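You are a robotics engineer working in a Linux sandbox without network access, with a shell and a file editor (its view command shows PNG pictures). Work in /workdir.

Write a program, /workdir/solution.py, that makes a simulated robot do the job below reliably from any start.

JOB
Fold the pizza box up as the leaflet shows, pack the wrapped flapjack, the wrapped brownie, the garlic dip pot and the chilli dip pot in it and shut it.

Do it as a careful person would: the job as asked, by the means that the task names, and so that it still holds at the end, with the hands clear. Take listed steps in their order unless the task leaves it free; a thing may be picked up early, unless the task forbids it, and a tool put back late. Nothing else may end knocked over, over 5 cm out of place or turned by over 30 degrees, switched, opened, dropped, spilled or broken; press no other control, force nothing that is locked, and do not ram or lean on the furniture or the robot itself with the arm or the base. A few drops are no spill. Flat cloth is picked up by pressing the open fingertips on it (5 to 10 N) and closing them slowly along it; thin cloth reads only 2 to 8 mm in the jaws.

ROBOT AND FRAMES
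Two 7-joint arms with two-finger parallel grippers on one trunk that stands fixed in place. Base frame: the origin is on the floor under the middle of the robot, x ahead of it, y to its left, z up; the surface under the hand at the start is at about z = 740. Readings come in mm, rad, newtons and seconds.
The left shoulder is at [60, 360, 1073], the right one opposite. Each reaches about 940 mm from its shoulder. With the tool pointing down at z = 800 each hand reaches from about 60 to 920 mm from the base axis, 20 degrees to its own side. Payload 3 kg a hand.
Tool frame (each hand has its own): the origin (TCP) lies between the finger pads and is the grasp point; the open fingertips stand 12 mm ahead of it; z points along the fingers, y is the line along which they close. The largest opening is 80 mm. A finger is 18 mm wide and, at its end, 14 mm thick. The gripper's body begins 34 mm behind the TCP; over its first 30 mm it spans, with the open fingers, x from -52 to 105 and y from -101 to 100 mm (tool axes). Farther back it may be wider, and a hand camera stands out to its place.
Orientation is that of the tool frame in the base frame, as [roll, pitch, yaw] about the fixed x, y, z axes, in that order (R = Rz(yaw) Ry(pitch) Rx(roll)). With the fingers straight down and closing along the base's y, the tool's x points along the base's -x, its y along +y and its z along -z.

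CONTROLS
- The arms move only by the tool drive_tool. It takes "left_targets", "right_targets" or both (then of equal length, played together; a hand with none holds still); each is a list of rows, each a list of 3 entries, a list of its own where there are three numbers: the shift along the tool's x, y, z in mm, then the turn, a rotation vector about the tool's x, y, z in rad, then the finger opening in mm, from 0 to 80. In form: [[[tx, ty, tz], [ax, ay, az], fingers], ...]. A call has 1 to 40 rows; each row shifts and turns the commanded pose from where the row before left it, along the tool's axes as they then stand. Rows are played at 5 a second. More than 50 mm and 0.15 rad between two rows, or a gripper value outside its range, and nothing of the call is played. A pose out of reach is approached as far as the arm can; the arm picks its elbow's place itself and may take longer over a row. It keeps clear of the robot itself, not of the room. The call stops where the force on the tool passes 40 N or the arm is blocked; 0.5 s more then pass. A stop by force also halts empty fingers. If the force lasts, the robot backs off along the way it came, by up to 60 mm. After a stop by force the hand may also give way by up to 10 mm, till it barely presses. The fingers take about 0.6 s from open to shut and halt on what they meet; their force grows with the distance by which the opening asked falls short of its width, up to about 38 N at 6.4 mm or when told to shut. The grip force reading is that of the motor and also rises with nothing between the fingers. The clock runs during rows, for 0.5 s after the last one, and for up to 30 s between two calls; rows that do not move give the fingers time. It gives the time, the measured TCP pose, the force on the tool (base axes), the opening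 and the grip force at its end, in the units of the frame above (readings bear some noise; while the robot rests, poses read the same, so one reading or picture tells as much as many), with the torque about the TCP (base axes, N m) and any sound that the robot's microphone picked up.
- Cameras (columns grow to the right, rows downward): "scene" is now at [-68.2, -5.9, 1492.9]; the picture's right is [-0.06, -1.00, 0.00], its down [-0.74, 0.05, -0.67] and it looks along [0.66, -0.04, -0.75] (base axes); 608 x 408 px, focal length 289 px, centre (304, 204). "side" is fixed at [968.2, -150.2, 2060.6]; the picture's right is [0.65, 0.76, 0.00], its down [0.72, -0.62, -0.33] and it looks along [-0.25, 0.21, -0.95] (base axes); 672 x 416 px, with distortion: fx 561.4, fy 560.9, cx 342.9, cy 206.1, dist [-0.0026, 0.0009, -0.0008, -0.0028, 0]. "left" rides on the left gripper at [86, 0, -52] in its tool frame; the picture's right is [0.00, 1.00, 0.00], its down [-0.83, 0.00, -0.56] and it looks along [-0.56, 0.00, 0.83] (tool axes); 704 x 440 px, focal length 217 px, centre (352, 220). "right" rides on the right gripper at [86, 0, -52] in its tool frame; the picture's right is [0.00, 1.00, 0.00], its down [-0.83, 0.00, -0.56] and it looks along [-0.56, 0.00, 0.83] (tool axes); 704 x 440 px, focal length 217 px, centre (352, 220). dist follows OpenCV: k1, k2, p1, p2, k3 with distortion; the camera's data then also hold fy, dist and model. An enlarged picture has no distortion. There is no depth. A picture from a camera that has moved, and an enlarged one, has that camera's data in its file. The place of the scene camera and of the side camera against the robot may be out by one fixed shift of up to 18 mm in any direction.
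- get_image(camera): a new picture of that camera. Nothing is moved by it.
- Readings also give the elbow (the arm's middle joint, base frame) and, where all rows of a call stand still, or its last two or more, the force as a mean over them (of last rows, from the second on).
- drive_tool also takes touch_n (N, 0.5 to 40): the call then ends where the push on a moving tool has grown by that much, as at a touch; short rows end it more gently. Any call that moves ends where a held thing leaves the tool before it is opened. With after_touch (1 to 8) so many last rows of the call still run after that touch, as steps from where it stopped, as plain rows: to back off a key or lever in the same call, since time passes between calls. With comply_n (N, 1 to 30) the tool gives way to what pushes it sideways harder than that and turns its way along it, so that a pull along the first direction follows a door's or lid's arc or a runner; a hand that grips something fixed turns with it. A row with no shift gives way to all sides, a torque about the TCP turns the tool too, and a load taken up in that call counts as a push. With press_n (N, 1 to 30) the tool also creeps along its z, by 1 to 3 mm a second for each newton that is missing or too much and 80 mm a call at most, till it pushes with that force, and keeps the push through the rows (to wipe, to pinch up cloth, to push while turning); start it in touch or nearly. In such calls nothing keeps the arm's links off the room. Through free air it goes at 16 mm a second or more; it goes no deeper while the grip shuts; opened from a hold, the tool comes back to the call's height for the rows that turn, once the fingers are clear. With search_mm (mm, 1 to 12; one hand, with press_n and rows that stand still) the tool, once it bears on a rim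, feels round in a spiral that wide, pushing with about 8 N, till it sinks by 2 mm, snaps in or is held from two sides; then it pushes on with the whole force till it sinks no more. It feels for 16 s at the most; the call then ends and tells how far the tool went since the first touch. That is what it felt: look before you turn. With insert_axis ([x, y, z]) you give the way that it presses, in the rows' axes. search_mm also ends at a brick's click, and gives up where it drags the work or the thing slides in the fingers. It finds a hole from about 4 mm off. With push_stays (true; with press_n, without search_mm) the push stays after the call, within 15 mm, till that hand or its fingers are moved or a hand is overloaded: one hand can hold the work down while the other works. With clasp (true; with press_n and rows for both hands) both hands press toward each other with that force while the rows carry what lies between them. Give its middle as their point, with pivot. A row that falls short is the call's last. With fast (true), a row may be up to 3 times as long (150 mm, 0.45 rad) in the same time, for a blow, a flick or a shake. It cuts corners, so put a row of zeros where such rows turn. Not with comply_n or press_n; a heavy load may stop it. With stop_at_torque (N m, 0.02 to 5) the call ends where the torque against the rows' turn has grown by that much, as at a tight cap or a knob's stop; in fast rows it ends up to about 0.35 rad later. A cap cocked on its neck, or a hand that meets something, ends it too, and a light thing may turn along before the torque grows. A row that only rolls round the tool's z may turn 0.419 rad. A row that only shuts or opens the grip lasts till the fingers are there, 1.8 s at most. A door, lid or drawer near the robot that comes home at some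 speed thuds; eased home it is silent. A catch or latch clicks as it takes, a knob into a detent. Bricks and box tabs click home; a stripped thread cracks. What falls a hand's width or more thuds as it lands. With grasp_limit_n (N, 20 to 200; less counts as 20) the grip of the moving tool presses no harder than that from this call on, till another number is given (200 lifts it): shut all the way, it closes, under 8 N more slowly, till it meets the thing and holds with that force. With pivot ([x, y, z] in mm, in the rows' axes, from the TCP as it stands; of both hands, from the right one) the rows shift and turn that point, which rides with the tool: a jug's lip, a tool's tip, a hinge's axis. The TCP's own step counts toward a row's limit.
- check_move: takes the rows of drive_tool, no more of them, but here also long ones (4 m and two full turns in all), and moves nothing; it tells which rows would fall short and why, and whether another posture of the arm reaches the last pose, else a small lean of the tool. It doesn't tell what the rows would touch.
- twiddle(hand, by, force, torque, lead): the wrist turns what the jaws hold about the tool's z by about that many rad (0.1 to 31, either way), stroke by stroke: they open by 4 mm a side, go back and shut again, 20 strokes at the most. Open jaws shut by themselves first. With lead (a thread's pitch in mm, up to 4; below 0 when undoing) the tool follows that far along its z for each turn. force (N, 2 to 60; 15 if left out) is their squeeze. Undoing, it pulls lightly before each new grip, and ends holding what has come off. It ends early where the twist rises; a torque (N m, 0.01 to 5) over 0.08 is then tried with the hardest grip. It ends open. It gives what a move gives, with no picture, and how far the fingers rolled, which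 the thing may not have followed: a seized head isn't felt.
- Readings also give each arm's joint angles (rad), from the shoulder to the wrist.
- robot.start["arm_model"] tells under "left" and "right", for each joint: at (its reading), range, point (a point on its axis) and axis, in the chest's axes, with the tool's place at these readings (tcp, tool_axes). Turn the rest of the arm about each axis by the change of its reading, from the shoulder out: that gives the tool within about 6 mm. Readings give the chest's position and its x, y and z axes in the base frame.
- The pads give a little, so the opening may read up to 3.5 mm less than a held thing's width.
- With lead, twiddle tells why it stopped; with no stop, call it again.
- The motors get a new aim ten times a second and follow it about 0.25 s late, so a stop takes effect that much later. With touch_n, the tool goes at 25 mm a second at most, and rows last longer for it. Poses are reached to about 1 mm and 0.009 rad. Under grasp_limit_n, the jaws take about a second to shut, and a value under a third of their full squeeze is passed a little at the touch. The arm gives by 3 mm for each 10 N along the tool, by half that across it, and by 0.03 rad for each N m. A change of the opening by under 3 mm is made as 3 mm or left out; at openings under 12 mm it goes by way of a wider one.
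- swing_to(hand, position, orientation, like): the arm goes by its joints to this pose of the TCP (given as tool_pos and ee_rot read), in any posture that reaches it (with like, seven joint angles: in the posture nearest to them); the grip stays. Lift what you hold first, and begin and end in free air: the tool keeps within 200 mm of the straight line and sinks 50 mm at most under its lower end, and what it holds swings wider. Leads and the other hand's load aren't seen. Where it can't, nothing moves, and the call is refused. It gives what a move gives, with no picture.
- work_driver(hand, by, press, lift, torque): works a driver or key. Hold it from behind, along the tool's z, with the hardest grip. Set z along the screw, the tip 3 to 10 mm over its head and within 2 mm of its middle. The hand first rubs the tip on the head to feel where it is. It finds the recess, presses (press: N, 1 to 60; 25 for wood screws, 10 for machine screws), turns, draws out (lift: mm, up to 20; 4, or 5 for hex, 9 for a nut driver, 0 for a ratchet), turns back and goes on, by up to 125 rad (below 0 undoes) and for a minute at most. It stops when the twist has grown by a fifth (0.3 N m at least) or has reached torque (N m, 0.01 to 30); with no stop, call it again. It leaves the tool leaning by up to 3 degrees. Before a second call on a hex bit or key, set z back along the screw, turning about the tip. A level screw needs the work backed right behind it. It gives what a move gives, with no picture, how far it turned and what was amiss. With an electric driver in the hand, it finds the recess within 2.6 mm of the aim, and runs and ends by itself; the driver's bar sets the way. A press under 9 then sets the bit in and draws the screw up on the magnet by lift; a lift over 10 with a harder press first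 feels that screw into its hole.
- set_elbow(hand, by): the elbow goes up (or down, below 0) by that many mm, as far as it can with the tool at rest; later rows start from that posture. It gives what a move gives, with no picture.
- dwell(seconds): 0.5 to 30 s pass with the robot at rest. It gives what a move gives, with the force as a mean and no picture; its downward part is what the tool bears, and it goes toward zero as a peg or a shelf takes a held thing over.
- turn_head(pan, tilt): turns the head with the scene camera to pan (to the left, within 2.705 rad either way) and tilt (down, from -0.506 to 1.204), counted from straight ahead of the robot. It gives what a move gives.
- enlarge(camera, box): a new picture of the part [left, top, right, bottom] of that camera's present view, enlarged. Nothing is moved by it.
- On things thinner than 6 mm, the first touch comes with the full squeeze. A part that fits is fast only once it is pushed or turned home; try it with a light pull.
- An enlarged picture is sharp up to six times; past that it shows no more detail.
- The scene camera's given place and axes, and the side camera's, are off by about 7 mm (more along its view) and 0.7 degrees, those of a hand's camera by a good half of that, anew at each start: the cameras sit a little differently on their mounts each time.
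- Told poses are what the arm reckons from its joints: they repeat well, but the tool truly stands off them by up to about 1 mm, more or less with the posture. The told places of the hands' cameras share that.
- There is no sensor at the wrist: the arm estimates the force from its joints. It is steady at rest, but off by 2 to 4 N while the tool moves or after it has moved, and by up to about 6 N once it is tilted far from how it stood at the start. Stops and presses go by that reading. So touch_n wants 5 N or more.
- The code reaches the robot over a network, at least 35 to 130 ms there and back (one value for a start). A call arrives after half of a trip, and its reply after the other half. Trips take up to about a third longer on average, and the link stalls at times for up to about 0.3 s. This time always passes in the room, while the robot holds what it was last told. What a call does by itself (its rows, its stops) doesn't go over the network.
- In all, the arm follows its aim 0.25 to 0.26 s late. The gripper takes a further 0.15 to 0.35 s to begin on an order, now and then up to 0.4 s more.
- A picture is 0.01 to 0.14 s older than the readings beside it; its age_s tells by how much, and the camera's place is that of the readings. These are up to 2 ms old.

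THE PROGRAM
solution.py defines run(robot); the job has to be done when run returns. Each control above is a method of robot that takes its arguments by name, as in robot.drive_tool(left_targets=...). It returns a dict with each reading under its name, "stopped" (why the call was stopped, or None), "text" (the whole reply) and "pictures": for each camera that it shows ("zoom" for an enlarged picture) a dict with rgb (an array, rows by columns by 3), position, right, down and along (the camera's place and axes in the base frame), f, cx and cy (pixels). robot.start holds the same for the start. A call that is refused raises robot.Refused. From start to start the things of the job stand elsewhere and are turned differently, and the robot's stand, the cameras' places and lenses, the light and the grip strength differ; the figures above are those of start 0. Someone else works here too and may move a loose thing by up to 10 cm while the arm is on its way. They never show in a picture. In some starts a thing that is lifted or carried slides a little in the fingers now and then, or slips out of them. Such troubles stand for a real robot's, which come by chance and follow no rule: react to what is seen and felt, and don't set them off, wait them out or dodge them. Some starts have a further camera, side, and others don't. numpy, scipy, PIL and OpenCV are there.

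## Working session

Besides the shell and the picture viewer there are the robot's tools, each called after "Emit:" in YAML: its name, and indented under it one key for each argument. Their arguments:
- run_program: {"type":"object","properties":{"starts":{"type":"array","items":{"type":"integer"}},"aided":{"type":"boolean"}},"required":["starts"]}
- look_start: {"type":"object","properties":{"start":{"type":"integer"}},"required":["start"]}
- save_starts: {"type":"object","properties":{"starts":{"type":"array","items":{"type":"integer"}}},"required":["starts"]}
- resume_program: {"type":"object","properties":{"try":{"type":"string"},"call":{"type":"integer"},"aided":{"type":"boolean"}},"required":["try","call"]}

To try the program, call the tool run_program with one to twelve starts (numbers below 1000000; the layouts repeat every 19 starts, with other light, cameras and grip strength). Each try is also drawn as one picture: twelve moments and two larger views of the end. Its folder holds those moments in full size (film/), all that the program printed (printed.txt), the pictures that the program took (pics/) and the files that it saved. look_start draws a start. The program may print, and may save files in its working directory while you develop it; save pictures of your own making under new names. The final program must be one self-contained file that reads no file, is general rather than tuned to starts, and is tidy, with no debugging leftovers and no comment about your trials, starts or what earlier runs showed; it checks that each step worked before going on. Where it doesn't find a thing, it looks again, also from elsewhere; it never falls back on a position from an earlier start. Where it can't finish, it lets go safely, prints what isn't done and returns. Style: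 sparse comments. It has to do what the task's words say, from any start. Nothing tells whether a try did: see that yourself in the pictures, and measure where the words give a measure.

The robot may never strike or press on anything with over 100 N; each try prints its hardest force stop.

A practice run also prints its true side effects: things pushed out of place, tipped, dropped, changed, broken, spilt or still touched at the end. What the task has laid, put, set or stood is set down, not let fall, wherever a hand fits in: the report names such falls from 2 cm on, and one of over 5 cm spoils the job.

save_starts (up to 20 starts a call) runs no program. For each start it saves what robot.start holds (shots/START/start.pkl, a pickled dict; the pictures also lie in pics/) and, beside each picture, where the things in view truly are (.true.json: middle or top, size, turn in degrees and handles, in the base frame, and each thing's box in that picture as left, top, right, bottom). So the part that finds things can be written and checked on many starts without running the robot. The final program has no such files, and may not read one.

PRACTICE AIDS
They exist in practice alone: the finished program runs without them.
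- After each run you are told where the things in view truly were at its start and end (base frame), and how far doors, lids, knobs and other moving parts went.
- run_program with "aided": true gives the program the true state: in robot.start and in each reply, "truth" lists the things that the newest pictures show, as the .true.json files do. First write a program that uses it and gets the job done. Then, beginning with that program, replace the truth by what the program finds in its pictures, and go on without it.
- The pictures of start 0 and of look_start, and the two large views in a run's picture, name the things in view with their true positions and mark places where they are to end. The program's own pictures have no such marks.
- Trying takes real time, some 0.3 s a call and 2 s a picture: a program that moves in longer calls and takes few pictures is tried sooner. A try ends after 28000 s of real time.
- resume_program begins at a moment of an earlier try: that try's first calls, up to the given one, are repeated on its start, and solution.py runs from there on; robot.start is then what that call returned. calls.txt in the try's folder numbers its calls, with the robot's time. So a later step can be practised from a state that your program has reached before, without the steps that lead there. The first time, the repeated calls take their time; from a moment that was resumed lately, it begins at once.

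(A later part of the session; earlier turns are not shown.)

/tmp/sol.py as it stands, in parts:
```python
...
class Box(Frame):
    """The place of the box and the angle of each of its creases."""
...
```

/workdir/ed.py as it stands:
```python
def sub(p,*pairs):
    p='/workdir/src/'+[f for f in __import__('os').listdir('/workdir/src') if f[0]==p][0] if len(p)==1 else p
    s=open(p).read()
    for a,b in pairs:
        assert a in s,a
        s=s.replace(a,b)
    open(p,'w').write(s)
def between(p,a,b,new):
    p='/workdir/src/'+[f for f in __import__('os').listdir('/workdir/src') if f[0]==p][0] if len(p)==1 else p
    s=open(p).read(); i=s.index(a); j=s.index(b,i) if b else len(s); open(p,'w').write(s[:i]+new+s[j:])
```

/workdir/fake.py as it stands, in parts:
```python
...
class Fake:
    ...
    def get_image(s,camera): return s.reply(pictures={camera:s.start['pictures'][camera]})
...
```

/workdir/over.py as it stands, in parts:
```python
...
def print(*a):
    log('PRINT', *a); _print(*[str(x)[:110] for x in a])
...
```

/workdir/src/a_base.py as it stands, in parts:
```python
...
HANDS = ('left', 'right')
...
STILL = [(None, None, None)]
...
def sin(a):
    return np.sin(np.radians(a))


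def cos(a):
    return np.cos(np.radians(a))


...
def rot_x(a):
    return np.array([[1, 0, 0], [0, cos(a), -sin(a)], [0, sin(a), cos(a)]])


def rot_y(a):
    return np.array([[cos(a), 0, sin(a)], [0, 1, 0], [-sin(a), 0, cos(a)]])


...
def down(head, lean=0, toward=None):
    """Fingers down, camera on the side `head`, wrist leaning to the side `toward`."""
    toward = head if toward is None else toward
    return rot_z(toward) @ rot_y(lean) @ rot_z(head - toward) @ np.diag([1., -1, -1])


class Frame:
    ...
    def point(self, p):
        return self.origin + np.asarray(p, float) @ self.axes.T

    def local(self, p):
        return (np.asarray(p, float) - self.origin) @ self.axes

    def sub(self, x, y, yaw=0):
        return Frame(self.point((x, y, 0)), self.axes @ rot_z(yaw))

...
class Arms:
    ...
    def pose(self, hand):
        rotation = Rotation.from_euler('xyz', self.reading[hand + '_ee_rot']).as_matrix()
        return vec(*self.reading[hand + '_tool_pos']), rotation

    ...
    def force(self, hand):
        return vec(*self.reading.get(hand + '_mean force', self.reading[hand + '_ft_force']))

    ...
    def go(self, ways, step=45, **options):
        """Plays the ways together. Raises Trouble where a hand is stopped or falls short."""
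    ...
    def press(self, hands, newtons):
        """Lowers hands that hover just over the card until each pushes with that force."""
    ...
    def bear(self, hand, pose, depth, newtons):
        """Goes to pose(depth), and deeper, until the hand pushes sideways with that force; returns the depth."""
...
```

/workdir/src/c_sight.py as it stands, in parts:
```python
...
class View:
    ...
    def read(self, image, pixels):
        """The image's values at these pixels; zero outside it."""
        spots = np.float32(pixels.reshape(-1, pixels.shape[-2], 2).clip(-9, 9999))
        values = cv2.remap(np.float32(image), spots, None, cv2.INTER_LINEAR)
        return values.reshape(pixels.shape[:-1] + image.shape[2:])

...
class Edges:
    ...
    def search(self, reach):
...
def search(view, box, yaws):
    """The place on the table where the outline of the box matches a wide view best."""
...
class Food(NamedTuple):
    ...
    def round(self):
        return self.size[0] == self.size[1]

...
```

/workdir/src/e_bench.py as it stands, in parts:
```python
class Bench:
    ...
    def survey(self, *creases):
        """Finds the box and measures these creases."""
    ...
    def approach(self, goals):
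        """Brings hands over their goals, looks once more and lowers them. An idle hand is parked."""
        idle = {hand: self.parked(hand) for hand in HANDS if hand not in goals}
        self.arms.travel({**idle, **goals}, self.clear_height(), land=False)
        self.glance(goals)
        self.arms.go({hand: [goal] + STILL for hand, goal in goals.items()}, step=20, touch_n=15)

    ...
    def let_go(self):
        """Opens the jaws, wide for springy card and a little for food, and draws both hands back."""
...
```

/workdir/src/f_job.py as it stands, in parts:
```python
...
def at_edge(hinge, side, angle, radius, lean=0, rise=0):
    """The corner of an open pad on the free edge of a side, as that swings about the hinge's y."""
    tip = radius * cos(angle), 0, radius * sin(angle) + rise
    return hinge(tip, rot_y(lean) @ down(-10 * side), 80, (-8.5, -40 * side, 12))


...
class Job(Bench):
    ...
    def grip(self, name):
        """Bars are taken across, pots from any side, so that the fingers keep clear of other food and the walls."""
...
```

```bash
cd /workdir; cat > probe.py <<'E'
def _start(j):
    j.box = Box((581, 188.5, 83.6), {})
    arms, side = j.arms, 1
    arms.grip['left'] = 0
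    inward = j.box.sub(91.5 * side, -72, 90 + 90 * side)
    def arc(angle, depth, rise=0):
        return at_edge(inward, -side, angle, 183 + 39.3 - depth, angle / 4, rise)
    depth = 12.4
    A = (2, 3.5, *np.linspace(5, 33, 12))
    arms.go({'right': [arc(a, depth) for a in A[:5]] + STILL * 2})
    arms.go({'right': [arc(a, depth) for a in A[5:8]] + STILL * 2})
    for a in A[8:]:
        arms.go({'right': [arc(a, depth)] + STILL * 2})
        j.robot.get_image(camera='right'); j.robot.get_image(camera='left')
    raise SystemExit
Job.start = _start
E
./build dev extra=probe.py
```

```text
(no output)
```

Emit:
resume_program:
  try: "087_start133"
  call: 97
  aided: true

```text
start 133: the program ran to its end; ended at 170 s after 20 calls; force stops 1, the hardest at 40 N; side effects: pizza box right side is still touched; pizza box left side is still touched; picture: runs/088_start133/film.png
truly, at the start (base frame, mm): pizza box middle [676.0, 190.0, 741.0], turned -6.0 degrees; wrapped flapjack middle [617.0, -159.0, 761.0], turned -167.0 degrees; pizza box inside top [676.0, 192.0, 743.0], turned -6.0 degrees; wrapped brownie middle [633.0, -234.0, 763.0], turned -167.0 degrees; garlic dip pot middle [640.0, -71.0, 765.0], turned -167.0 degrees; chilli dip pot middle [558.0, -89.0, 765.0], turned -167.0 degrees; pizza box left side middle [566.0, 202.0, 741.0], turned to 0.0 degrees (shut 90.0, open 0.0); green board middle [616.0, -158.0, 745.0], turned -167.0 degrees; pizza box left back ear middle [578.0, 317.0, 741.0], turned to 0.0 degrees (shut 90.0, open 0.0); pizza box left front ear middle [553.0, 85.0, 741.0], turned to -0.0 degrees (shut 90.0, open 0.0); pizza box back wall middle [689.0, 306.0, 742.0], turned to 0.2 degrees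 (shut 90.0, open 0.0); pizza box left lid wing middle [599.0, 430.0, 743.0], turned to -0.0 degrees (shut 90.0, open 0.0); pizza box front wall middle [664.0, 74.0, 741.0], turned to -0.0 degrees (shut 90.0, open 0.0); pizza box wall top middle [661.0, 52.0, 741.0], turned to 0.0 degrees (shut 90.0, open 0.0); pizza box inner wall middle [659.0, 29.0, 741.0], turned to 0.0 degrees (shut 90.0, open 0.0); small flame crown middle [615.0, -460.0, 757.0], turned -90.0 degrees
truly, at the end (base frame, mm): pizza box middle [585.0, 211.0, 791.0], turned 84.0 degrees; wrapped flapjack middle [617.0, -159.0, 761.0], turned -167.0 degrees; pizza box inside top [583.0, 212.0, 792.0], turned 84.0 degrees; wrapped brownie middle [633.0, -234.0, 763.0], turned -167.0 degrees; garlic dip pot middle [640.0, -71.0, 765.0], turned -167.0 degrees; chilli dip pot middle [558.0, -89.0, 765.0], turned -167.0 degrees; pizza box left front ear middle [691.0, 106.0, 852.0], turned to 0.0 degrees (shut 90.0, open 0.0); pizza box right front ear middle [712.0, 294.0, 742.0], turned to 0.4 degrees (shut 90.0, open 0.0); pizza box right side middle [595.0, 307.0, 742.0], turned to 32.1 degrees (shut 90.0, open 0.0); pizza box front wall middle [700.0, 199.0, 792.0], turned to 2.5 degrees (shut 90.0, open 0.0); pizza box left side middle [574.0, 119.0, 852.0], turned to 3.8 degrees (shut 90.0, open 0.0); pizza box wall top middle [723.0, 197.0, 792.0], turned to 0.1 degrees (shut 90.0, open 0.0); pizza box inner wall middle [745.0, 195.0, 793.0], turned to -0.0 degrees (shut 90.0, open 0.0); pizza box right back ear middle [481.0, 320.0, 742.0], turned to 0.0 degrees (shut 90.0, open 0.0); pizza box back wall middle [469.0, 226.0, 794.0], turned to 9.1 degrees (shut 90.0, open 0.0); pizza box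 left back ear middle [460.0, 132.0, 852.0], turned to 0.1 degrees (shut 90.0, open 0.0)
truly, parts that move: pizza box left side turns from 90 (shut) to 0 (open) degrees: 0 at the start, 0 to 3.8 on the way, 3.8 at the end; pizza box left back ear turns from 90 (shut) to 0 (open) degrees: 0 at the start, 0 to 0.1 on the way, 0.1 at the end; pizza box left front ear turns from 90 (shut) to 0 (open) degrees: -0 at the start, -0 to 0.2 on the way, 0 at the end; pizza box back wall turns from 90 (shut) to 0 (open) degrees: 0.2 at the start, -0 to 9.1 on the way, 9.1 at the end; pizza box left lid wing turns from 90 (shut) to 0 (open) degrees: -0 at the start, -0 to -0 on the way, -0 at the end; pizza box front wall turns from 90 (shut) to 0 (open) degrees: -0 at the start, -0 to 2.5 on the way, 2.5 at the end; pizza box wall top turns from 90 (shut) to 0 (open) degrees: 0 at the start, 0 to 0.1 on the way, 0.1 at the end; pizza box inner wall turns from 90 (shut) to 0 (open) degrees: 0 at the start, 0 to 0 on the way, -0 at the end
```

```bash
cd /workdir; cp keep_087.py solution.py; cut -c1-200 runs/088_start133/log.txt | head -30; ls runs/088_start133/pics | grep png | tail -14
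```

```text
[1 160] _start:1570 (lF[13  1 17]) r[-119 -114   37]F[-20  -1   1]o80   box=[583 198 757  83  10] Rs=9.5 Bw=2.8
[2 161] _start:1571 (lF[13  1 17]) r[-113 -114   66]F[-17   0   3]o80   box=[583 201 768  84  17] Rs=16.4 Ls=3.1 Fw=1.6 Bw=4.5
[3 162] _start:1573 (lF[13  1 17]) r[-109 -114   75]F[-18  -1   4]o80   box=[583 202 772  84  19] Rs=19.0
[6 164] _start:1573 (lF[13  1 17]) r[-106 -114   85]F[-17  -2   4]o80   box=[584 204 776  84  22] Rs=21.6
[9 165] _start:1573 (lF[13  1 17]) r[-101 -114   94]F[-17  -2   6]o80   box=[584 205 780  84  25] Rs=24.3 Bw=6.7
[12 167] _start:1573 (lF[13  1 17]) r[ -97 -114  103]F[-15  -1   6]o80   box=[584 207 784  84  27] Rs=26.9
[15 168] _start:1573 (lF[13  1 17]) r[ -93 -114  111]F[-15  -3   6]o80   box=[584 209 787  84  30] Rs=29.3
[18 170] _start:1573 (lF[13  1 17]) r[ -87 -114  119]F[-14  -2   7]o80   box=[585 211 791  84  32] Rs=32.1 Bw=9.1
END 169.5 cpu 0 {'box': array([585., 211., 791.,  84.,  32.]), 'wrapped flapjack': array([ 617., -159.,  761., -167.,    0.]), 'wrapped brownie': array([ 633., -234.,  763., -167.,    0.]), 'garlic di
124_right.png
125_left.png
127_right.png
128_left.png
130_right.png
131_left.png
133_right.png
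134_left.png
137_right.png
138_left.png
140_right.png
141_left.png
```

```bash
cd /workdir; cat > probe.py <<'E'
def _start(j):
    j.box = Box((562, 250.9, 83.4), {})
    arms, side = j.arms, 1
    arms.grip['left'] = 0
    inward = j.box.sub(91.5 * side, -72, 90 + 90 * side)
    def arc(angle, depth, rise=0):
        return at_edge(inward, -side, angle, 183 + 39.3 - depth, angle / 4, rise)
    depth = 10
    arms.aim['right'] = arc(1, depth)[:2]
    A = (2, 3.5, *np.linspace(5, 33, 12))
    arms.go({'right': [arc(a, depth) for a in A[:5]] + STILL * 2})
    arms.go({'right': [arc(a, depth) for a in A[5:8]] + STILL * 2})
    for a in A[8:]:
        j.robot.get_image(camera='right'); j.robot.get_image(camera='left')
        try: arms.go({'right': [arc(a, depth)] + STILL * 2})
        except Trouble: break
    j.robot.get_image(camera='right'); j.robot.get_image(camera='left')
    raise SystemExit
Job.start = _start
E
./build dev extra=probe.py
```

```text
(no output)
```

Emit:
resume_program:
  try: "087_start115"
  call: 50
  aided: true

```text
start 115: the program ran to its end; ended at 81 s after 22 calls; force stops 0; side effects: pizza box right side is still touched; picture: runs/089_start115/film.png
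truly, at the start (base frame, mm): pizza box middle [602.0, 187.0, 741.0], turned 29.0 degrees; wrapped flapjack middle [574.0, -168.0, 761.0], turned 142.0 degrees; pizza box inside top [601.0, 189.0, 743.0], turned 29.0 degrees; wrapped brownie middle [526.0, -228.0, 763.0], turned 142.0 degrees; garlic dip pot middle [657.0, -131.0, 765.0], turned 142.0 degrees; chilli dip pot middle [591.0, -79.0, 765.0], turned 142.0 degrees; small flame crown middle [515.0, -360.0, 757.0], turned -90.0 degrees; burner cap middle [595.0, -360.0, 748.0], turned -90.0 degrees; green board middle [575.0, -167.0, 745.0], turned 142.0 degrees; burner head middle [550.0, -470.0, 765.0], turned -90.0 degrees; drip dish middle [375.0, -435.0, 749.0], turned -90.0 degrees; pizza box left back ear middle [449.0, 233.0, 741.0], turned to 0.0 degrees (shut 90.0, open 0.0); pizza box back wall middle [545.0, 289.0, 741.0], turned to 0.0 degrees (shut 90.0, open 0.0); pizza box left lid wing middle [401.0, 338.0, 741.0], turned to 0.0 degrees (shut 90.0, open 0.0); pizza box left side middle [505.0, 133.0, 741.0], turned to 0.0 degrees (shut 90.0, open 0.0); pizza box lid middle [491.0, 385.0, 741.0], turned to 0.0 degrees (shut 90.0, open 0.0)
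truly, at the end (base frame, mm): pizza box middle [564.0, 253.0, 742.0], turned 83.0 degrees; wrapped flapjack middle [574.0, -168.0, 761.0], turned 142.0 degrees; pizza box inside top [562.0, 253.0, 743.0], turned 83.0 degrees; wrapped brownie middle [526.0, -228.0, 763.0], turned 142.0 degrees; garlic dip pot middle [657.0, -131.0, 765.0], turned 142.0 degrees; chilli dip pot middle [591.0, -79.0, 765.0], turned 142.0 degrees; pizza box right front ear middle [694.0, 350.0, 742.0], turned to 0.1 degrees (shut 90.0, open 0.0); pizza box right side middle [577.0, 363.0, 741.0], turned to 0.3 degrees (shut 90.0, open 0.0); pizza box front wall middle [680.0, 240.0, 742.0], turned to 0.7 degrees (shut 90.0, open 0.0); pizza box left front ear middle [668.0, 129.0, 743.0], turned to -0.1 degrees (shut 90.0, open 0.0); pizza box wall top middle [702.0, 237.0, 742.0], turned to -0.0 degrees (shut 90.0, open 0.0); pizza box inner wall middle [725.0, 234.0, 743.0], turned to -0.0 degrees (shut 90.0, open 0.0); pizza box left side middle [551.0, 143.0, 743.0], turned to 1.0 degrees (shut 90.0, open 0.0); pizza box right back ear middle [462.0, 377.0, 742.0], turned to 0.0 degrees (shut 90.0, open 0.0); pizza box back wall middle [449.0, 267.0, 742.0], turned to -0.0 degrees (shut 90.0, open 0.0); pizza box left back ear middle [437.0, 156.0, 743.0], turned to 0.0 degrees (shut 90.0, open 0.0)
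truly, parts that move: pizza box left back ear turns from 90 (shut) to 0 (open) degrees: 0 at the start, 0 to 0.2 on the way, 0 at the end; pizza box back wall turns from 90 (shut) to 0 (open) degrees: 0 at the start, 0 to 4.5 on the way, -0 at the end; pizza box left lid wing turns from 90 (shut) to 0 (open) degrees: 0 at the start, 0 to 0 on the way, 0 at the end; pizza box left side turns from 90 (shut) to 0 (open) degrees: 0 at the start, 0 to 2.7 on the way, 1 at the end; pizza box lid turns from 90 (shut) to 0 (open) degrees: 0 at the start, 0 to 0 on the way, -0 at the end; pizza box left front ear turns from 90 (shut) to 0 (open) degrees: 0 at the start, -0.1 to 0.1 on the way, -0.1 at the end; pizza box right back ear turns from 90 (shut) to 0 (open) degrees: 0 at the start, 0 to 0.1 on the way, 0 at the end; pizza box right lid wing turns from 90 (shut) to 0 (open) degrees: 0 at the start, 0 to 0 on the way, 0 at the end
```

```bash
cd /workdir; cp keep_087.py solution.py; cut -c1-200 runs/089_start115/log.txt | head -30; ls runs/089_start115/pics | grep png | tail -14 | tr '\n' ' '
```

```text
[1 71] _start:1571 (lF[ 7  2 14]) r[-124 -115   36]F[-14  -2   1]o80   box=[565 256 756  84   9] Rs=9.1 Bw=2.7
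[2 73] _start:1572 (lF[ 6  2 14]) r[-117 -116   65]F[-12  -3   3]o80   box=[565 259 768  84  17] Rs=16.2 Ls=2.7 Bw=4.5
[5 74] _start:1575 (lF[ 5  2 13]) r[-109 -113   74]F[-4 -2  4]o80   box=[564 254 742  83   0] Rs=0.3 Ls=1.0 Bw=-0.0
[8 76] _start:1575 (lF[ 4  2 13]) r[-105 -113   83]F[-2 -2  2]o80   
[11 77] _start:1575 (lF[ 4  2 13]) r[-101 -113   92]F[-2 -2  1]o80   
[14 78] _start:1575 (lF[ 3  2 13]) r[ -98 -113  100]F[-1 -1  0]o80   
[17 80] _start:1575 (lF[ 3  2 13]) r[ -93 -113  108]F[-1 -3  2]o80   
[20 81] _start:1575 (lF[ 3  1 13]) r[ -88 -113  116]F[-1 -1  1]o80   
END 81.0 cpu 0 {'box': array([564., 253., 742.,  83.,   0.]), 'wrapped flapjack': array([ 574., -168.,  761.,  142.,    0.]), 'wrapped brownie': array([ 526., -228.,  763.,  142.,    0.]), 'garlic dip
064_right.png 065_left.png 068_right.png 069_left.png 071_right.png 072_left.png 074_right.png 075_left.png 077_right.png 078_left.png 081_right.png 082_left.png 084_right.png 085_left.png 
```

```bash
cd /workdir; python3 - <<'E'
from PIL import Image, ImageDraw
import glob
a=Image.open('runs/089_start115/pics/064_right.png').convert('RGB')
b=Image.open('runs/088_start133/pics/124_right.png').convert('RGB')
im=Image.new('RGB',(1408,440+500))
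im.paste(a,(0,0)); im.paste(b,(704,0))
for i,p in enumerate((a,b)):
    im.paste(p.crop((150,220,560,400)).resize((704,309),Image.LANCZOS),(704*i,440))
im.crop((0,0,1408,750)).save('v/a.png')
E
```

```text
(no output)
```

View /workdir/v/a.png

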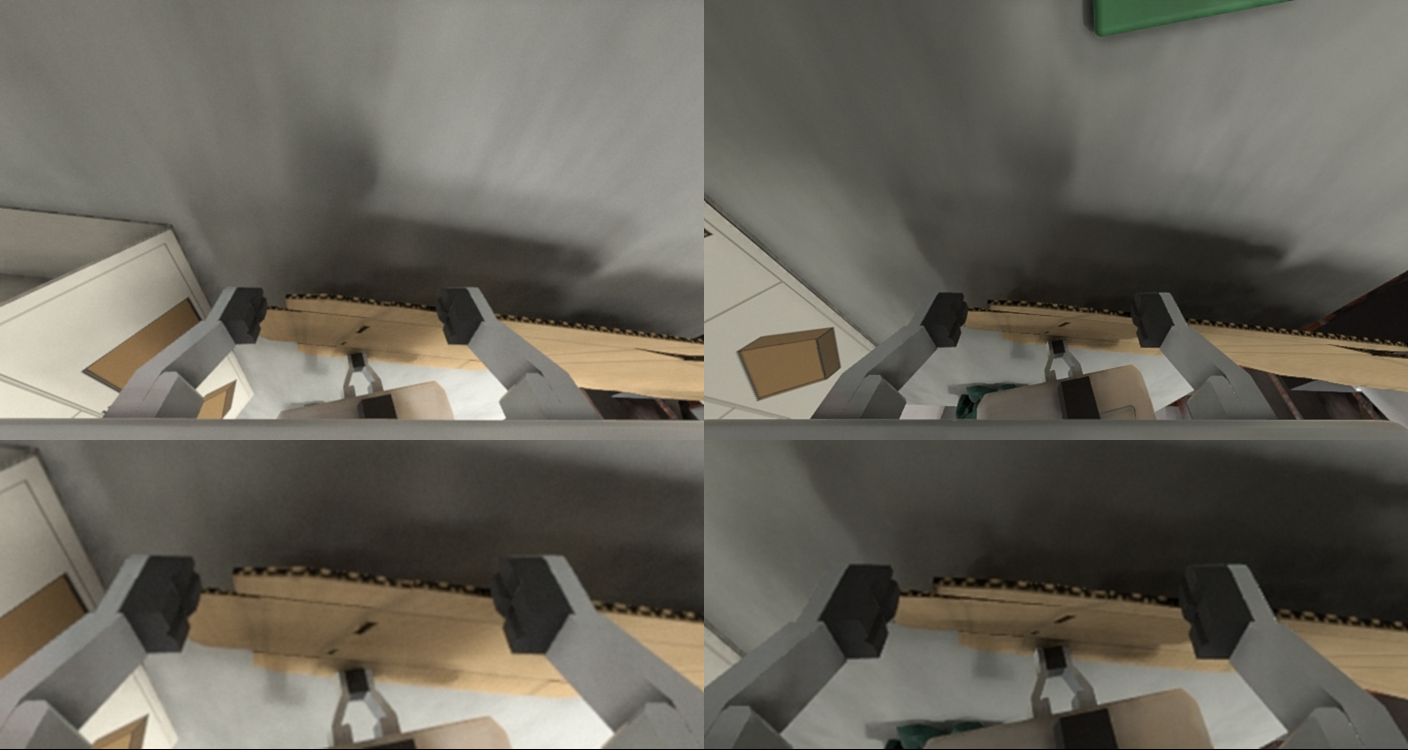

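```bash
cd /workdir; python3 - <<'E'
import re,glob,numpy as np
rows=[]
for f in sorted(glob.glob('runs/07[0-4]_*/log.txt')+glob.glob('runs/087*/log.txt')):
    L=open(f).read().split('\n')
    for i,l in enumerate(L):
        if 'bear:' in l and 'ease_side' in l and 'bear:' not in L[i+1] and 'ease_side' in L[i+1]:
            g=lambda s,p:[np.array(m.split(),float) for m in re.findall(p+r'F\[([-\d ]+)\]',s)]
            try:
                N=g(l,r'\]')[0]; H=g(l,r'\([lr]')[0]; top=g(L[i+1],r'\]')[0]; H2=g(L[i+1],r'\([lr]')
            except Exception as e: continue
            m=re.search(r'box=\[([-\d ]+)\]',L[i+1]); tilt=int(m[1].split()[-1]) if m else -1
            rows.append((round(np.hypot(*N[:2]),1),H[0],H[2],top[0],top[2],tilt,'STOP' in L[i+1],f[5:18]))
for r in sorted(rows): print(*r)
E
```

```text
13.0 3.0 15.0 -1.0 0.0 -1 False 074_start53/l
13.0 5.0 18.0 -9.0 3.0 33 False 072_start27/l
13.0 6.0 12.0 -2.0 1.0 0 False 070_start7/lo
13.0 6.0 13.0 -8.0 1.0 33 False 087_start112/
13.0 7.0 14.0 0.0 0.0 0 False 072_start26/l
13.0 7.0 15.0 -9.0 4.0 32 False 072_start24/l
13.0 7.0 15.0 0.0 1.0 -1 False 072_start27/l
13.0 7.0 16.0 -8.0 3.0 32 False 074_start47/l
13.0 8.0 14.0 -8.0 2.0 33 False 072_start25/l
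13.0 8.0 15.0 -7.0 4.0 33 False 074_start40/l
13.0 9.0 16.0 -1.0 0.0 1 False 072_start33/l
13.0 10.0 16.0 -16.0 8.0 32 False 071_start28/l
13.0 10.0 16.0 -4.0 0.0 33 False 072_start11/l
13.2 6.0 15.0 -1.0 0.0 -1 False 070_start8/lo
13.2 7.0 16.0 -12.0 4.0 32 False 072_start22/l
13.2 9.0 15.0 -14.0 7.0 31 False 087_start114/
13.3 8.0 14.0 -10.0 5.0 32 False 071_start17/l
13.6 6.0 14.0 -2.0 1.0 1 True 087_start115/
13.6 7.0 15.0 -3.0 -3.0 0 False 070_start12/l
13.6 8.0 14.0 -6.0 2.0 33 False 070_start3/lo
14.0 4.0 12.0 -10.0 4.0 32 False 074_start53/l
14.0 6.0 13.0 -8.0 4.0 33 False 072_start32/l
14.0 6.0 18.0 -15.0 6.0 32 False 074_start48/l
14.0 7.0 13.0 -1.0 -1.0 0 False 087_start112/
14.0 7.0 14.0 -2.0 0.0 -1 False 070_start6/lo
14.0 7.0 15.0 -7.0 4.0 33 False 070_start7/lo
14.0 8.0 14.0 -12.0 6.0 32 False 072_start31/l
14.0 8.0 15.0 -9.0 5.0 33 False 070_start10/l
14.0 8.0 15.0 -9.0 5.0 33 False 072_start33/l
14.0 8.0 15.0 -8.0 2.0 33 False 074_start55/l
14.0 8.0 15.0 -5.0 2.0 33 False 074_start41/l
14.0 8.0 15.0 -4.0 2.0 34 False 071_start11/l
14.0 8.0 16.0 0.0 -1.0 0 False 071_start24/l
14.0 9.0 15.0 -13.0 3.0 33 False 070_start6/lo
14.0 9.0 15.0 -10.0 4.0 33 False 072_start28/l
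14.0 10.0 13.0 -9.0 4.0 33 False 071_start20/l
14.1 5.0 13.0 -14.0 6.0 31 False 072_start21/l
14.1 7.0 13.0 -8.0 4.0 33 False 074_start43/l
14.1 7.0 16.0 -10.0 3.0 32 False 087_start133/
14.1 7.0 17.0 2.0 -1.0 -1 True 087_start133/
14.1 8.0 11.0 -12.0 4.0 32 False 074_start46/l
14.1 8.0 13.0 -7.0 3.0 33 False 071_start24/l
14.1 8.0 17.0 -7.0 5.0 33 False 087_start113/
14.1 9.0 17.0 -8.0 6.0 32 False 071_start18/l
14.1 9.0 19.0 1.0 -1.0 0 False 087_start113/
14.1 10.0 14.0 -1.0 1.0 0 False 072_start28/l
14.1 10.0 15.0 -10.0 5.0 32 False 072_start26/l
14.1 10.0 16.0 3.0 1.0 0 False 072_start18/l
14.3 6.0 14.0 -1.0 -4.0 -1 False 071_start15/l
14.3 6.0 15.0 -9.0 3.0 32 False 071_start10/l
14.3 6.0 16.0 -8.0 2.0 33 False 074_start39/l
14.3 8.0 15.0 -10.0 3.0 32 False 070_start8/lo
14.3 8.0 15.0 -9.0 3.0 33 False 070_start2/lo
14.3 9.0 14.0 -8.0 1.0 33 False 071_start15/l
14.6 7.0 15.0 -6.0 3.0 34 False 087_start117/
14.6 7.0 16.0 -6.0 -1.0 33 False 070_start12/l
15.0 6.0 19.0 -11.0 3.0 32 False 087_start116/
15.0 7.0 14.0 -14.0 6.0 32 False 087_start118/
15.0 7.0 14.0 -6.0 1.0 33 False 070_start4/lo
15.0 7.0 14.0 -4.0 2.0 34 False 087_start152/
15.0 8.0 15.0 -5.0 3.0 33 False 070_start11/l
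15.0 9.0 14.0 -17.0 6.0 31 False 074_start49/l
15.0 9.0 15.0 0.0 0.0 1 False 087_start152/
15.1 7.0 12.0 -5.0 1.0 33 False 071_start4/lo
15.1 8.0 15.0 -11.0 5.0 32 False 074_start54/l
15.1 8.0 19.0 0.0 0.0 0 False 087_start117/
15.1 9.0 14.0 -13.0 5.0 32 False 070_start13/l
15.1 10.0 12.0 -8.0 4.0 33 False 071_start35/l
15.3 8.0 16.0 -7.0 1.0 33 False 074_start42/l
16.0 9.0 17.0 -7.0 5.0 33 False 072_start18/l
16.5 8.0 17.0 -8.0 3.0 33 False 087_start115/
```

```bash
cd /workdir
cat > probe.py <<'E'
def _trial(self, side, v):
    arms, holder, worker = self.arms, *HANDS[::side]
    outward, inward = [self.box.sub(91.5 * side, -72, 90 + turn * side) for turn in (-90, 90)]
    roll = 3 if v in 'BC' else 0
    def holding(z):
        return outward((17, 5 * side, z), down(0, 12, 90 * side), 0)
    def arc(angle, depth, rise=0, lean=None):
        if lean is None:
            lean = {'A': angle / 4, 'B': 10 if angle else -2, 'C': angle / 4 - 2, 'D': 10 if angle else 0}[v]
        r = 222.3 - depth
        return inward((r * cos(angle), 0, r * sin(angle) + rise), rot_y(lean) @ rot_x(roll * side * ROLL) @ down(10 * side), 80, (-8.5, 40 * side, 12))
    self.approach({holder: holding(11), worker: arc(0, -12, 12)})
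    arms.press([holder], 18)
    depth, z = 10, -2 if roll else -1
    arms.go({worker: [arc(0, -6, 4), arc(0, -5, z), arc(0, depth, z)]}, step=5)
    f0 = arms.force(worker) @ self.box.axes
    depth = arms.bear(worker, partial(arc, 1), depth, 15)
    arms.go({worker: [arc(a, depth) for a in (2, 3.5, 5, 7.5, 10, 12)] + STILL * 2})
    o = []
    for k in range(5):
        tip = self.box.local(Frame(*arms.pose(worker)).point((-8.5, 40 * side, 12)))
        o.append(f"{222.3 * sin(self.robot.true['Rs']) - tip[2]:.1f}/{norm(arms.force(worker)[:2]):.0f}")
        if k < 4: arms.go({worker: STILL * 13})
    log('TRIAL', v, f0.round(), round(depth, 1), *o)
    arms.go({worker: [arc(a, depth) for a in (9, 6, 3, 1.5)] + [arc(1, 0), arc(1, -12)]}, step=15)
    arms.go({holder: [holding(16)]}, step=3)
    self.survey()
_t = rot_x(3) @ down(10)
ROLL = 1 if (_t @ (0, 40, 12))[2] < (_t @ (0, -40, 12))[2] else -1
def _ease(self, side):
    for v in 'ABCD' * 3:
        try: _trial(self, side, v)
        except Trouble as t:
            log('TRIAL', v, 'TROUBLE', str(t)[:90]); self.let_go(); self.survey()
    raise SystemExit
Job.ease_side = _ease
E
./build dev extra=probe.py
```

```text
(no output)
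```

Emit:
run_program:
  starts: [115,117,112]
  aided: true

```text
start 115: the program ran to its end; ended at 478 s after 271 calls; force stops 0; side effects: none; picture: runs/090_start115/film.png
truly, at the start (base frame, mm): pizza box middle [602.0, 187.0, 741.0], turned 29.0 degrees; wrapped flapjack middle [574.0, -168.0, 761.0], turned 142.0 degrees; pizza box inside top [601.0, 189.0, 743.0], turned 29.0 degrees; wrapped brownie middle [526.0, -228.0, 763.0], turned 142.0 degrees; garlic dip pot middle [657.0, -131.0, 765.0], turned 142.0 degrees; chilli dip pot middle [591.0, -79.0, 765.0], turned 142.0 degrees; small flame crown middle [515.0, -360.0, 757.0], turned -90.0 degrees; burner cap middle [595.0, -360.0, 748.0], turned -90.0 degrees; green board middle [575.0, -167.0, 745.0], turned 142.0 degrees; burner head middle [550.0, -470.0, 765.0], turned -90.0 degrees; drip dish middle [375.0, -435.0, 749.0], turned -90.0 degrees; pizza box left back ear middle [449.0, 233.0, 741.0], turned to 0.0 degrees (shut 90.0, open 0.0); pizza box back wall middle [545.0, 289.0, 741.0], turned to 0.0 degrees (shut 90.0, open 0.0); pizza box left lid wing middle [401.0, 338.0, 741.0], turned to 0.0 degrees (shut 90.0, open 0.0); pizza box left side middle [505.0, 133.0, 741.0], turned to 0.0 degrees (shut 90.0, open 0.0); pizza box lid middle [491.0, 385.0, 741.0], turned to 0.0 degrees (shut 90.0, open 0.0)
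truly, at the end (base frame, mm): pizza box middle [565.0, 265.0, 742.0], turned 82.0 degrees; wrapped flapjack middle [574.0, -168.0, 761.0], turned 142.0 degrees; pizza box inside top [563.0, 266.0, 743.0], turned 82.0 degrees; wrapped brownie middle [526.0, -228.0, 763.0], turned 142.0 degrees; garlic dip pot middle [657.0, -131.0, 765.0], turned 142.0 degrees; chilli dip pot middle [591.0, -79.0, 765.0], turned 142.0 degrees; pizza box left side middle [549.0, 155.0, 742.0], turned to 0.8 degrees (shut 90.0, open 0.0); pizza box right side middle [581.0, 375.0, 741.0], turned to -0.0 degrees (shut 90.0, open 0.0); pizza box left front ear middle [665.0, 139.0, 742.0], turned to 0.0 degrees (shut 90.0, open 0.0); pizza box right back ear middle [467.0, 392.0, 742.0], turned to 0.1 degrees (shut 90.0, open 0.0); pizza box left back ear middle [435.0, 172.0, 742.0], turned to 0.1 degrees (shut 90.0, open 0.0); pizza box right front ear middle [697.0, 358.0, 742.0], turned to 0.2 degrees (shut 90.0, open 0.0); pizza box back wall middle [450.0, 282.0, 742.0], turned to 0.0 degrees (shut 90.0, open 0.0); pizza box front wall middle [680.0, 248.0, 742.0], turned to 1.1 degrees (shut 90.0, open 0.0); pizza box wall top middle [703.0, 245.0, 742.0], turned to -0.0 degrees (shut 90.0, open 0.0); pizza box inner wall middle [725.0, 242.0, 743.0], turned to -0.0 degrees (shut 90.0, open 0.0)
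truly, parts that move: pizza box left back ear turns from 90 (shut) to 0 (open) degrees: 0 at the start, 0 to 0.2 on the way, 0.1 at the end; pizza box back wall turns from 90 (shut) to 0 (open) degrees: 0 at the start, 0 to 3.2 on the way, 0 at the end; pizza box left lid wing turns from 90 (shut) to 0 (open) degrees: 0 at the start, 0 to 0 on the way, 0 at the end; pizza box left side turns from 90 (shut) to 0 (open) degrees: 0 at the start, 0 to 1.2 on the way, 0.8 at the end; pizza box lid turns from 90 (shut) to 0 (open) degrees: 0 at the start, 0 to 0 on the way, -0 at the end; pizza box left front ear turns from 90 (shut) to 0 (open) degrees: 0 at the start, 0 to 0.1 on the way, 0 at the end; pizza box right back ear turns from 90 (shut) to 0 (open) degrees: 0 at the start, 0 to 0.1 on the way, 0.1 at the end; pizza box right lid wing turns from 90 (shut) to 0 (open) degrees: 0 at the start, 0 to 0 on the way, 0 at the end

start 117: the program ran to its end; ended at 467 s after 270 calls; force stops 0; side effects: none; picture: runs/090_start117/film.png
truly, at the start (base frame, mm): pizza box middle [633.0, 116.0, 741.0], turned 46.0 degrees; wrapped flapjack middle [555.0, -258.0, 761.0], turned -150.0 degrees; pizza box inside top [632.0, 117.0, 743.0], turned 46.0 degrees; wrapped brownie middle [594.0, -324.0, 763.0], turned -150.0 degrees; garlic dip pot middle [551.0, -167.0, 765.0], turned -150.0 degrees; chilli dip pot middle [478.0, -209.0, 765.0], turned -150.0 degrees; pizza box left back ear middle [473.0, 117.0, 741.0], turned to 0.0 degrees (shut 90.0, open 0.0); green board middle [555.0, -257.0, 745.0], turned -150.0 degrees; pizza box left lid wing middle [397.0, 203.0, 741.0], turned to 0.0 degrees (shut 90.0, open 0.0); pizza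 box left side middle [556.0, 36.0, 741.0], turned to 0.0 degrees (shut 90.0, open 0.0); pizza box back wall middle [550.0, 197.0, 741.0], turned to 0.0 degrees (shut 90.0, open 0.0); pizza box lid middle [470.0, 274.0, 741.0], turned to 0.0 degrees (shut 90.0, open 0.0); small flame crown middle [565.0, -460.0, 757.0], turned -90.0 degrees; pizza box left front ear middle [641.0, -45.0, 741.0], turned to 0.0 degrees (shut 90.0, open 0.0); burner cap middle [645.0, -460.0, 748.0], turned -90.0 degrees; pizza box lid flap middle [394.0, 348.0, 741.0], turned to 0.0 degrees (shut 90.0, open 0.0)
truly, at the end (base frame, mm): pizza box middle [579.0, 159.0, 742.0], turned 82.0 degrees; wrapped flapjack middle [555.0, -258.0, 761.0], turned -150.0 degrees; pizza box inside top [577.0, 159.0, 743.0], turned 82.0 degrees; wrapped brownie middle [594.0, -324.0, 763.0], turned -150.0 degrees; garlic dip pot middle [551.0, -167.0, 765.0], turned -150.0 degrees; chilli dip pot middle [478.0, -209.0, 765.0], turned -150.0 degrees; pizza box left side middle [563.0, 49.0, 742.0], turned to 1.0 degrees (shut 90.0, open 0.0); pizza box right side middle [594.0, 269.0, 742.0], turned to -0.0 degrees (shut 90.0, open 0.0); pizza box right back ear middle [480.0, 285.0, 742.0], turned to 0.1 degrees (shut 90.0, open 0.0); pizza box left front ear middle [679.0, 33.0, 742.0], turned to 0.1 degrees (shut 90.0, open 0.0); pizza box left back ear middle [448.0, 66.0, 742.0], turned to 0.2 degrees (shut 90.0, open 0.0); pizza box right front ear middle [711.0, 252.0, 742.0], turned to 0.3 degrees (shut 90.0, open 0.0); pizza box back wall middle [463.0, 176.0, 742.0], turned to -0.0 degrees (shut 90.0, open 0.0); pizza box front wall middle [694.0, 142.0, 742.0], turned to 1.1 degrees (shut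 90.0, open 0.0); pizza box wall top middle [716.0, 139.0, 742.0], turned to -0.0 degrees (shut 90.0, open 0.0); pizza box inner wall middle [738.0, 136.0, 743.0], turned to -0.0 degrees (shut 90.0, open 0.0)
truly, parts that move: pizza box left back ear turns from 90 (shut) to 0 (open) degrees: 0 at the start, 0 to 0.2 on the way, 0.2 at the end; pizza box left lid wing turns from 90 (shut) to 0 (open) degrees: 0 at the start, 0 to 0 on the way, 0 at the end; pizza box left side turns from 90 (shut) to 0 (open) degrees: 0 at the start, 0 to 1.2 on the way, 1 at the end; pizza box back wall turns from 90 (shut) to 0 (open) degrees: 0 at the start, 0 to 3.2 on the way, -0 at the end; pizza box lid turns from 90 (shut) to 0 (open) degrees: 0 at the start, 0 to 0 on the way, -0 at the end; pizza box left front ear turns from 90 (shut) to 0 (open) degrees: 0 at the start, 0 to 0.1 on the way, 0.1 at the end; pizza box lid flap turns from 90 (shut) to 0 (open) degrees: 0 at the start, 0 to 0 on the way, 0 at the end; pizza box right lid wing turns from 90 (shut) to 0 (open) degrees: 0 at the start, 0 to 0 on the way, 0 at the end

start 112: the program ran to its end; ended at 469 s after 267 calls; force stops 0; side effects: none; picture: runs/090_start112/film.png
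truly, at the start (base frame, mm): pizza box middle [631.0, 217.0, 741.0], turned 125.0 degrees; wrapped flapjack middle [607.0, -171.0, 761.0], turned -108.0 degrees; pizza box inside top [630.0, 216.0, 743.0], turned 125.0 degrees; wrapped brownie middle [680.0, -195.0, 763.0], turned -108.0 degrees; garlic dip pot middle [544.0, -105.0, 765.0], turned -108.0 degrees; chilli dip pot middle [517.0, -185.0, 765.0], turned -108.0 degrees; small flame crown middle [565.0, -360.0, 757.0], turned -90.0 degrees; green board middle [606.0, -170.0, 745.0], turned -108.0 degrees; burner cap middle [645.0, -360.0, 748.0], turned -90.0 degrees; pizza box right side middle [567.0, 308.0, 741.0], turned to 0.0 degrees (shut 90.0, open 0.0); pizza box right back ear middle [473.0, 241.0, 741.0], turned to 0.0 degrees (shut 90.0, open 0.0); pizza box back wall middle [536.0, 150.0, 741.0], turned to 0.0 degrees (shut 90.0, open 0.0); pizza box right front ear middle [664.0, 375.0, 741.0], turned to 0.0 degrees (shut 90.0, open 0.0); burner head middle [600.0, -470.0, 765.0], turned -90.0 degrees; drip dish middle [425.0, -435.0, 749.0], turned -90.0 degrees; pizza box front wall middle [726.0, 284.0, 741.0], turned to -0.0 degrees (shut 90.0, open 0.0)
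truly, at the end (base frame, mm): pizza box middle [590.0, 230.0, 742.0], turned 83.0 degrees; wrapped flapjack middle [607.0, -171.0, 761.0], turned -108.0 degrees; pizza box inside top [588.0, 231.0, 743.0], turned 83.0 degrees; wrapped brownie middle [680.0, -195.0, 763.0], turned -108.0 degrees; garlic dip pot middle [544.0, -105.0, 765.0], turned -108.0 degrees; chilli dip pot middle [517.0, -185.0, 765.0], turned -108.0 degrees; pizza box left side middle [577.0, 120.0, 742.0], turned to 1.2 degrees (shut 90.0, open 0.0); pizza box right side middle [603.0, 341.0, 742.0], turned to 0.0 degrees (shut 90.0, open 0.0); pizza box right back ear middle [488.0, 354.0, 742.0], turned to 0.1 degrees (shut 90.0, open 0.0); pizza box left back ear middle [462.0, 134.0, 742.0], turned to -0.0 degrees (shut 90.0, open 0.0); pizza box left front ear middle [693.0, 106.0, 742.0], turned to 0.1 degrees (shut 90.0, open 0.0); pizza box right front ear middle [720.0, 327.0, 742.0], turned to 0.2 degrees (shut 90.0, open 0.0); pizza box back wall middle [474.0, 244.0, 741.0], turned to -0.0 degrees (shut 90.0, open 0.0); pizza box front wall middle [705.0, 217.0, 742.0], turned to 1.1 degrees (shut 90.0, open 0.0); pizza box right lid wing middle [374.0, 359.0, 742.0], turned to 0.7 degrees (shut 90.0, open 0.0); pizza box wall top middle [728.0, 214.0, 742.0], turned to -0.0 degrees (shut 90.0, open 0.0)
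truly, parts that move: pizza box right side turns from 90 (shut) to 0 (open) degrees: 0 at the start, 0 to 11 on the way, 0 at the end; pizza box right back ear turns from 90 (shut) to 0 (open) degrees: 0 at the start, 0 to 0.1 on the way, 0.1 at the end; pizza box back wall turns from 90 (shut) to 0 (open) degrees: 0 at the start, 0 to 3.2 on the way, -0 at the end; pizza box right front ear turns from 90 (shut) to 0 (open) degrees: 0 at the start, 0 to 0.2 on the way, 0.2 at the end; pizza box front wall turns from 90 (shut) to 0 (open) degrees: -0 at the start, -0 to 1.4 on the way, 1.1 at the end; pizza box left lid wing turns from 90 (shut) to 0 (open) degrees: 0 at the start, 0 to 0 on the way, 0 at the end; pizza box lid turns from 90 (shut) to 0 (open) degrees: 0 at the start, 0 to 0 on the way, 0 at the end; pizza box lid flap turns from 90 (shut) to 0 (open) degrees: 0 at the start, 0 to 0 on the way, 0 at the end
```

```bash
cd /workdir; cp keep_087.py solution.py; for s in 115 117 112; do echo == $s; grep TRIAL runs/090_start$s/log.txt | sort -s -k2,2; done
```

```text
== 115
TRIAL A [-16.  -4.   6.] 11.7 -0.9/15 -0.9/15 -0.9/15 -0.9/15 -1.0/15
TRIAL A [-13.  -5.   6.] 10 -0.2/13 -0.2/12 -0.2/12 -0.2/12 -0.2/12
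TRIAL A [-15.  -5.   9.] 10 -0.4/15 -0.4/15 -0.4/15 -0.4/15 -0.4/15
TRIAL B [-15.   0.  10.] 12.7 -1.3/15 -1.2/15 -1.2/15 -1.2/15 -1.2/15
TRIAL B [-18.   0.  10.] 10 -0.6/15 -0.6/15 -0.6/15 -0.6/15 -0.6/15
TRIAL B [-19.   1.  10.] 10 -0.6/15 -0.5/16 -0.5/16 -0.5/16 -0.5/16
TRIAL C [-18.  -4.  11.] 10 -0.9/15 -0.9/15 -0.7/15 -0.7/15 -0.7/15
TRIAL C [-18.  -2.  11.] 10 -1.0/16 -1.0/16 -1.0/16 -1.0/16 -1.0/16
TRIAL C [-19.   1.  11.] 10 -0.7/16 -0.7/16 -0.7/16 -0.7/16 -0.7/16
TRIAL D [-17.  -3.   9.] 10 -0.4/13 -0.4/12 -0.4/12 -0.4/12 -0.4/12
TRIAL D [-17.  -3.   8.] 10 -0.4/14 -0.4/14 -0.3/14 -0.3/14 -0.3/14
TRIAL D [-16.  -5.   8.] 10 -0.5/16 -0.5/15 -0.5/15 -0.5/15 -0.5/15
== 117
TRIAL A [-13.  -1.   4.] 15.2 -1.6/16 -1.6/16 -1.6/16 -1.6/16 -1.6/16
TRIAL A [-12.  -3.   6.] 15.4 -1.2/17 -1.2/18 -1.2/18 -1.2/17 -1.2/17
TRIAL A [-16.  -4.   6.] 12.8 -1.1/13 -1.0/14 -1.0/14 -1.0/13 -1.0/13
TRIAL B [-15.   1.   8.] 12.8 -1.7/13 -1.7/13 -1.7/13 -1.7/13 -1.7/13
TRIAL B [-18.   2.  10.] 10 -1.8/12 -1.8/12 -1.8/12 -1.8/12 -1.8/12
TRIAL B [-19.   1.  11.] 10 -1.4/13 -1.4/14 -1.4/14 -1.4/13 -1.4/13
TRIAL C [-17.  -0.   6.] 12.5 -1.4/14 -1.5/14 -1.5/14 -1.5/14 -1.5/14
TRIAL C [-16.   1.   9.] 13.4 -1.1/15 -1.1/15 -1.3/15 -1.3/15 -1.3/14
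TRIAL C [-19.   4.  11.] 12.9 -1.2/15 -1.2/15 -1.2/15 -1.2/15 -1.2/14
TRIAL D [-16.   0.  12.] 11.7 -1.1/14 -1.0/15 -1.0/14 -1.0/14 -1.0/14
TRIAL D [-18.   1.  11.] 10 -1.4/14 -1.4/14 -1.4/14 -1.4/14 -1.4/14
TRIAL D [-17.  -2.   8.] 11.7 -1.1/14 -1.1/14 -1.2/14 -1.1/14 -1.1/14
== 112
TRIAL A [-14.  -2.   6.] 13.1 -2.0/14 -2.1/15 -2.1/15 -2.1/15 -2.1/15
TRIAL A [-16.  -5.   8.] 10 -0.8/13 -0.8/13 -0.8/12 -0.8/12 -0.8/12
TRIAL A [-15.  -2.   8.] 12.1 -0.7/16 -0.7/16 -0.7/16 -0.7/16 -0.7/16
TRIAL B [-14.   3.   8.] 11.9 -1.3/14 -1.3/14 -1.3/14 -1.3/14 -1.3/14
TRIAL B [-19.   1.  12.] 10 -1.3/13 -1.3/13 -1.3/13 -1.3/13 -1.3/13
TRIAL B [-19.  -1.  10.] 10 -1.5/14 -1.5/14 -1.5/14 -1.5/14 -1.5/13
TRIAL C [-17.   0.   7.] 11.8 -1.2/13 -1.2/13 -1.2/13 -1.2/13 -1.2/13
TRIAL C [-20.  -0.   8.] 10 -1.1/13 -1.1/13 -1.1/13 -1.1/13 -1.1/13
TRIAL C [-18.   1.   8.] 10 -1.6/13 -1.6/13 -1.6/13 -1.6/13 -1.6/13
TRIAL D [-17.  -2.   5.] 10 -0.9/13 -0.9/13 -0.9/13 -0.9/13 -0.8/13
TRIAL D [-16.  -1.   8.] 12.3 -0.9/15 -0.8/15 -0.8/15 -0.7/15 -0.7/15
TRIAL D [-15.   1.   6.] 13.4 -1.1/15 -1.1/15 -1.1/15 -1.1/15 -1.1/15
```

```bash
cd /workdir
python3 - <<'E'
from ed import *
sub('f',("""        def arc(angle, depth, rise=0):
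            return at_edge(inward, -side, angle, 183 + 39.3 * cos(far) - depth, angle / 4, rise)
""","""        def arc(angle, depth, rise=0):
            slack = np.interp(angle, (4, 20, 33), (0, 3, 4.5)) * (far <= 5)
            return at_edge(inward, -side, angle, 183 + 39.3 * cos(far) - depth - slack, angle / 4, rise)
"""))
E
./build dev "until=first side up"
```

```text
(no output)
```

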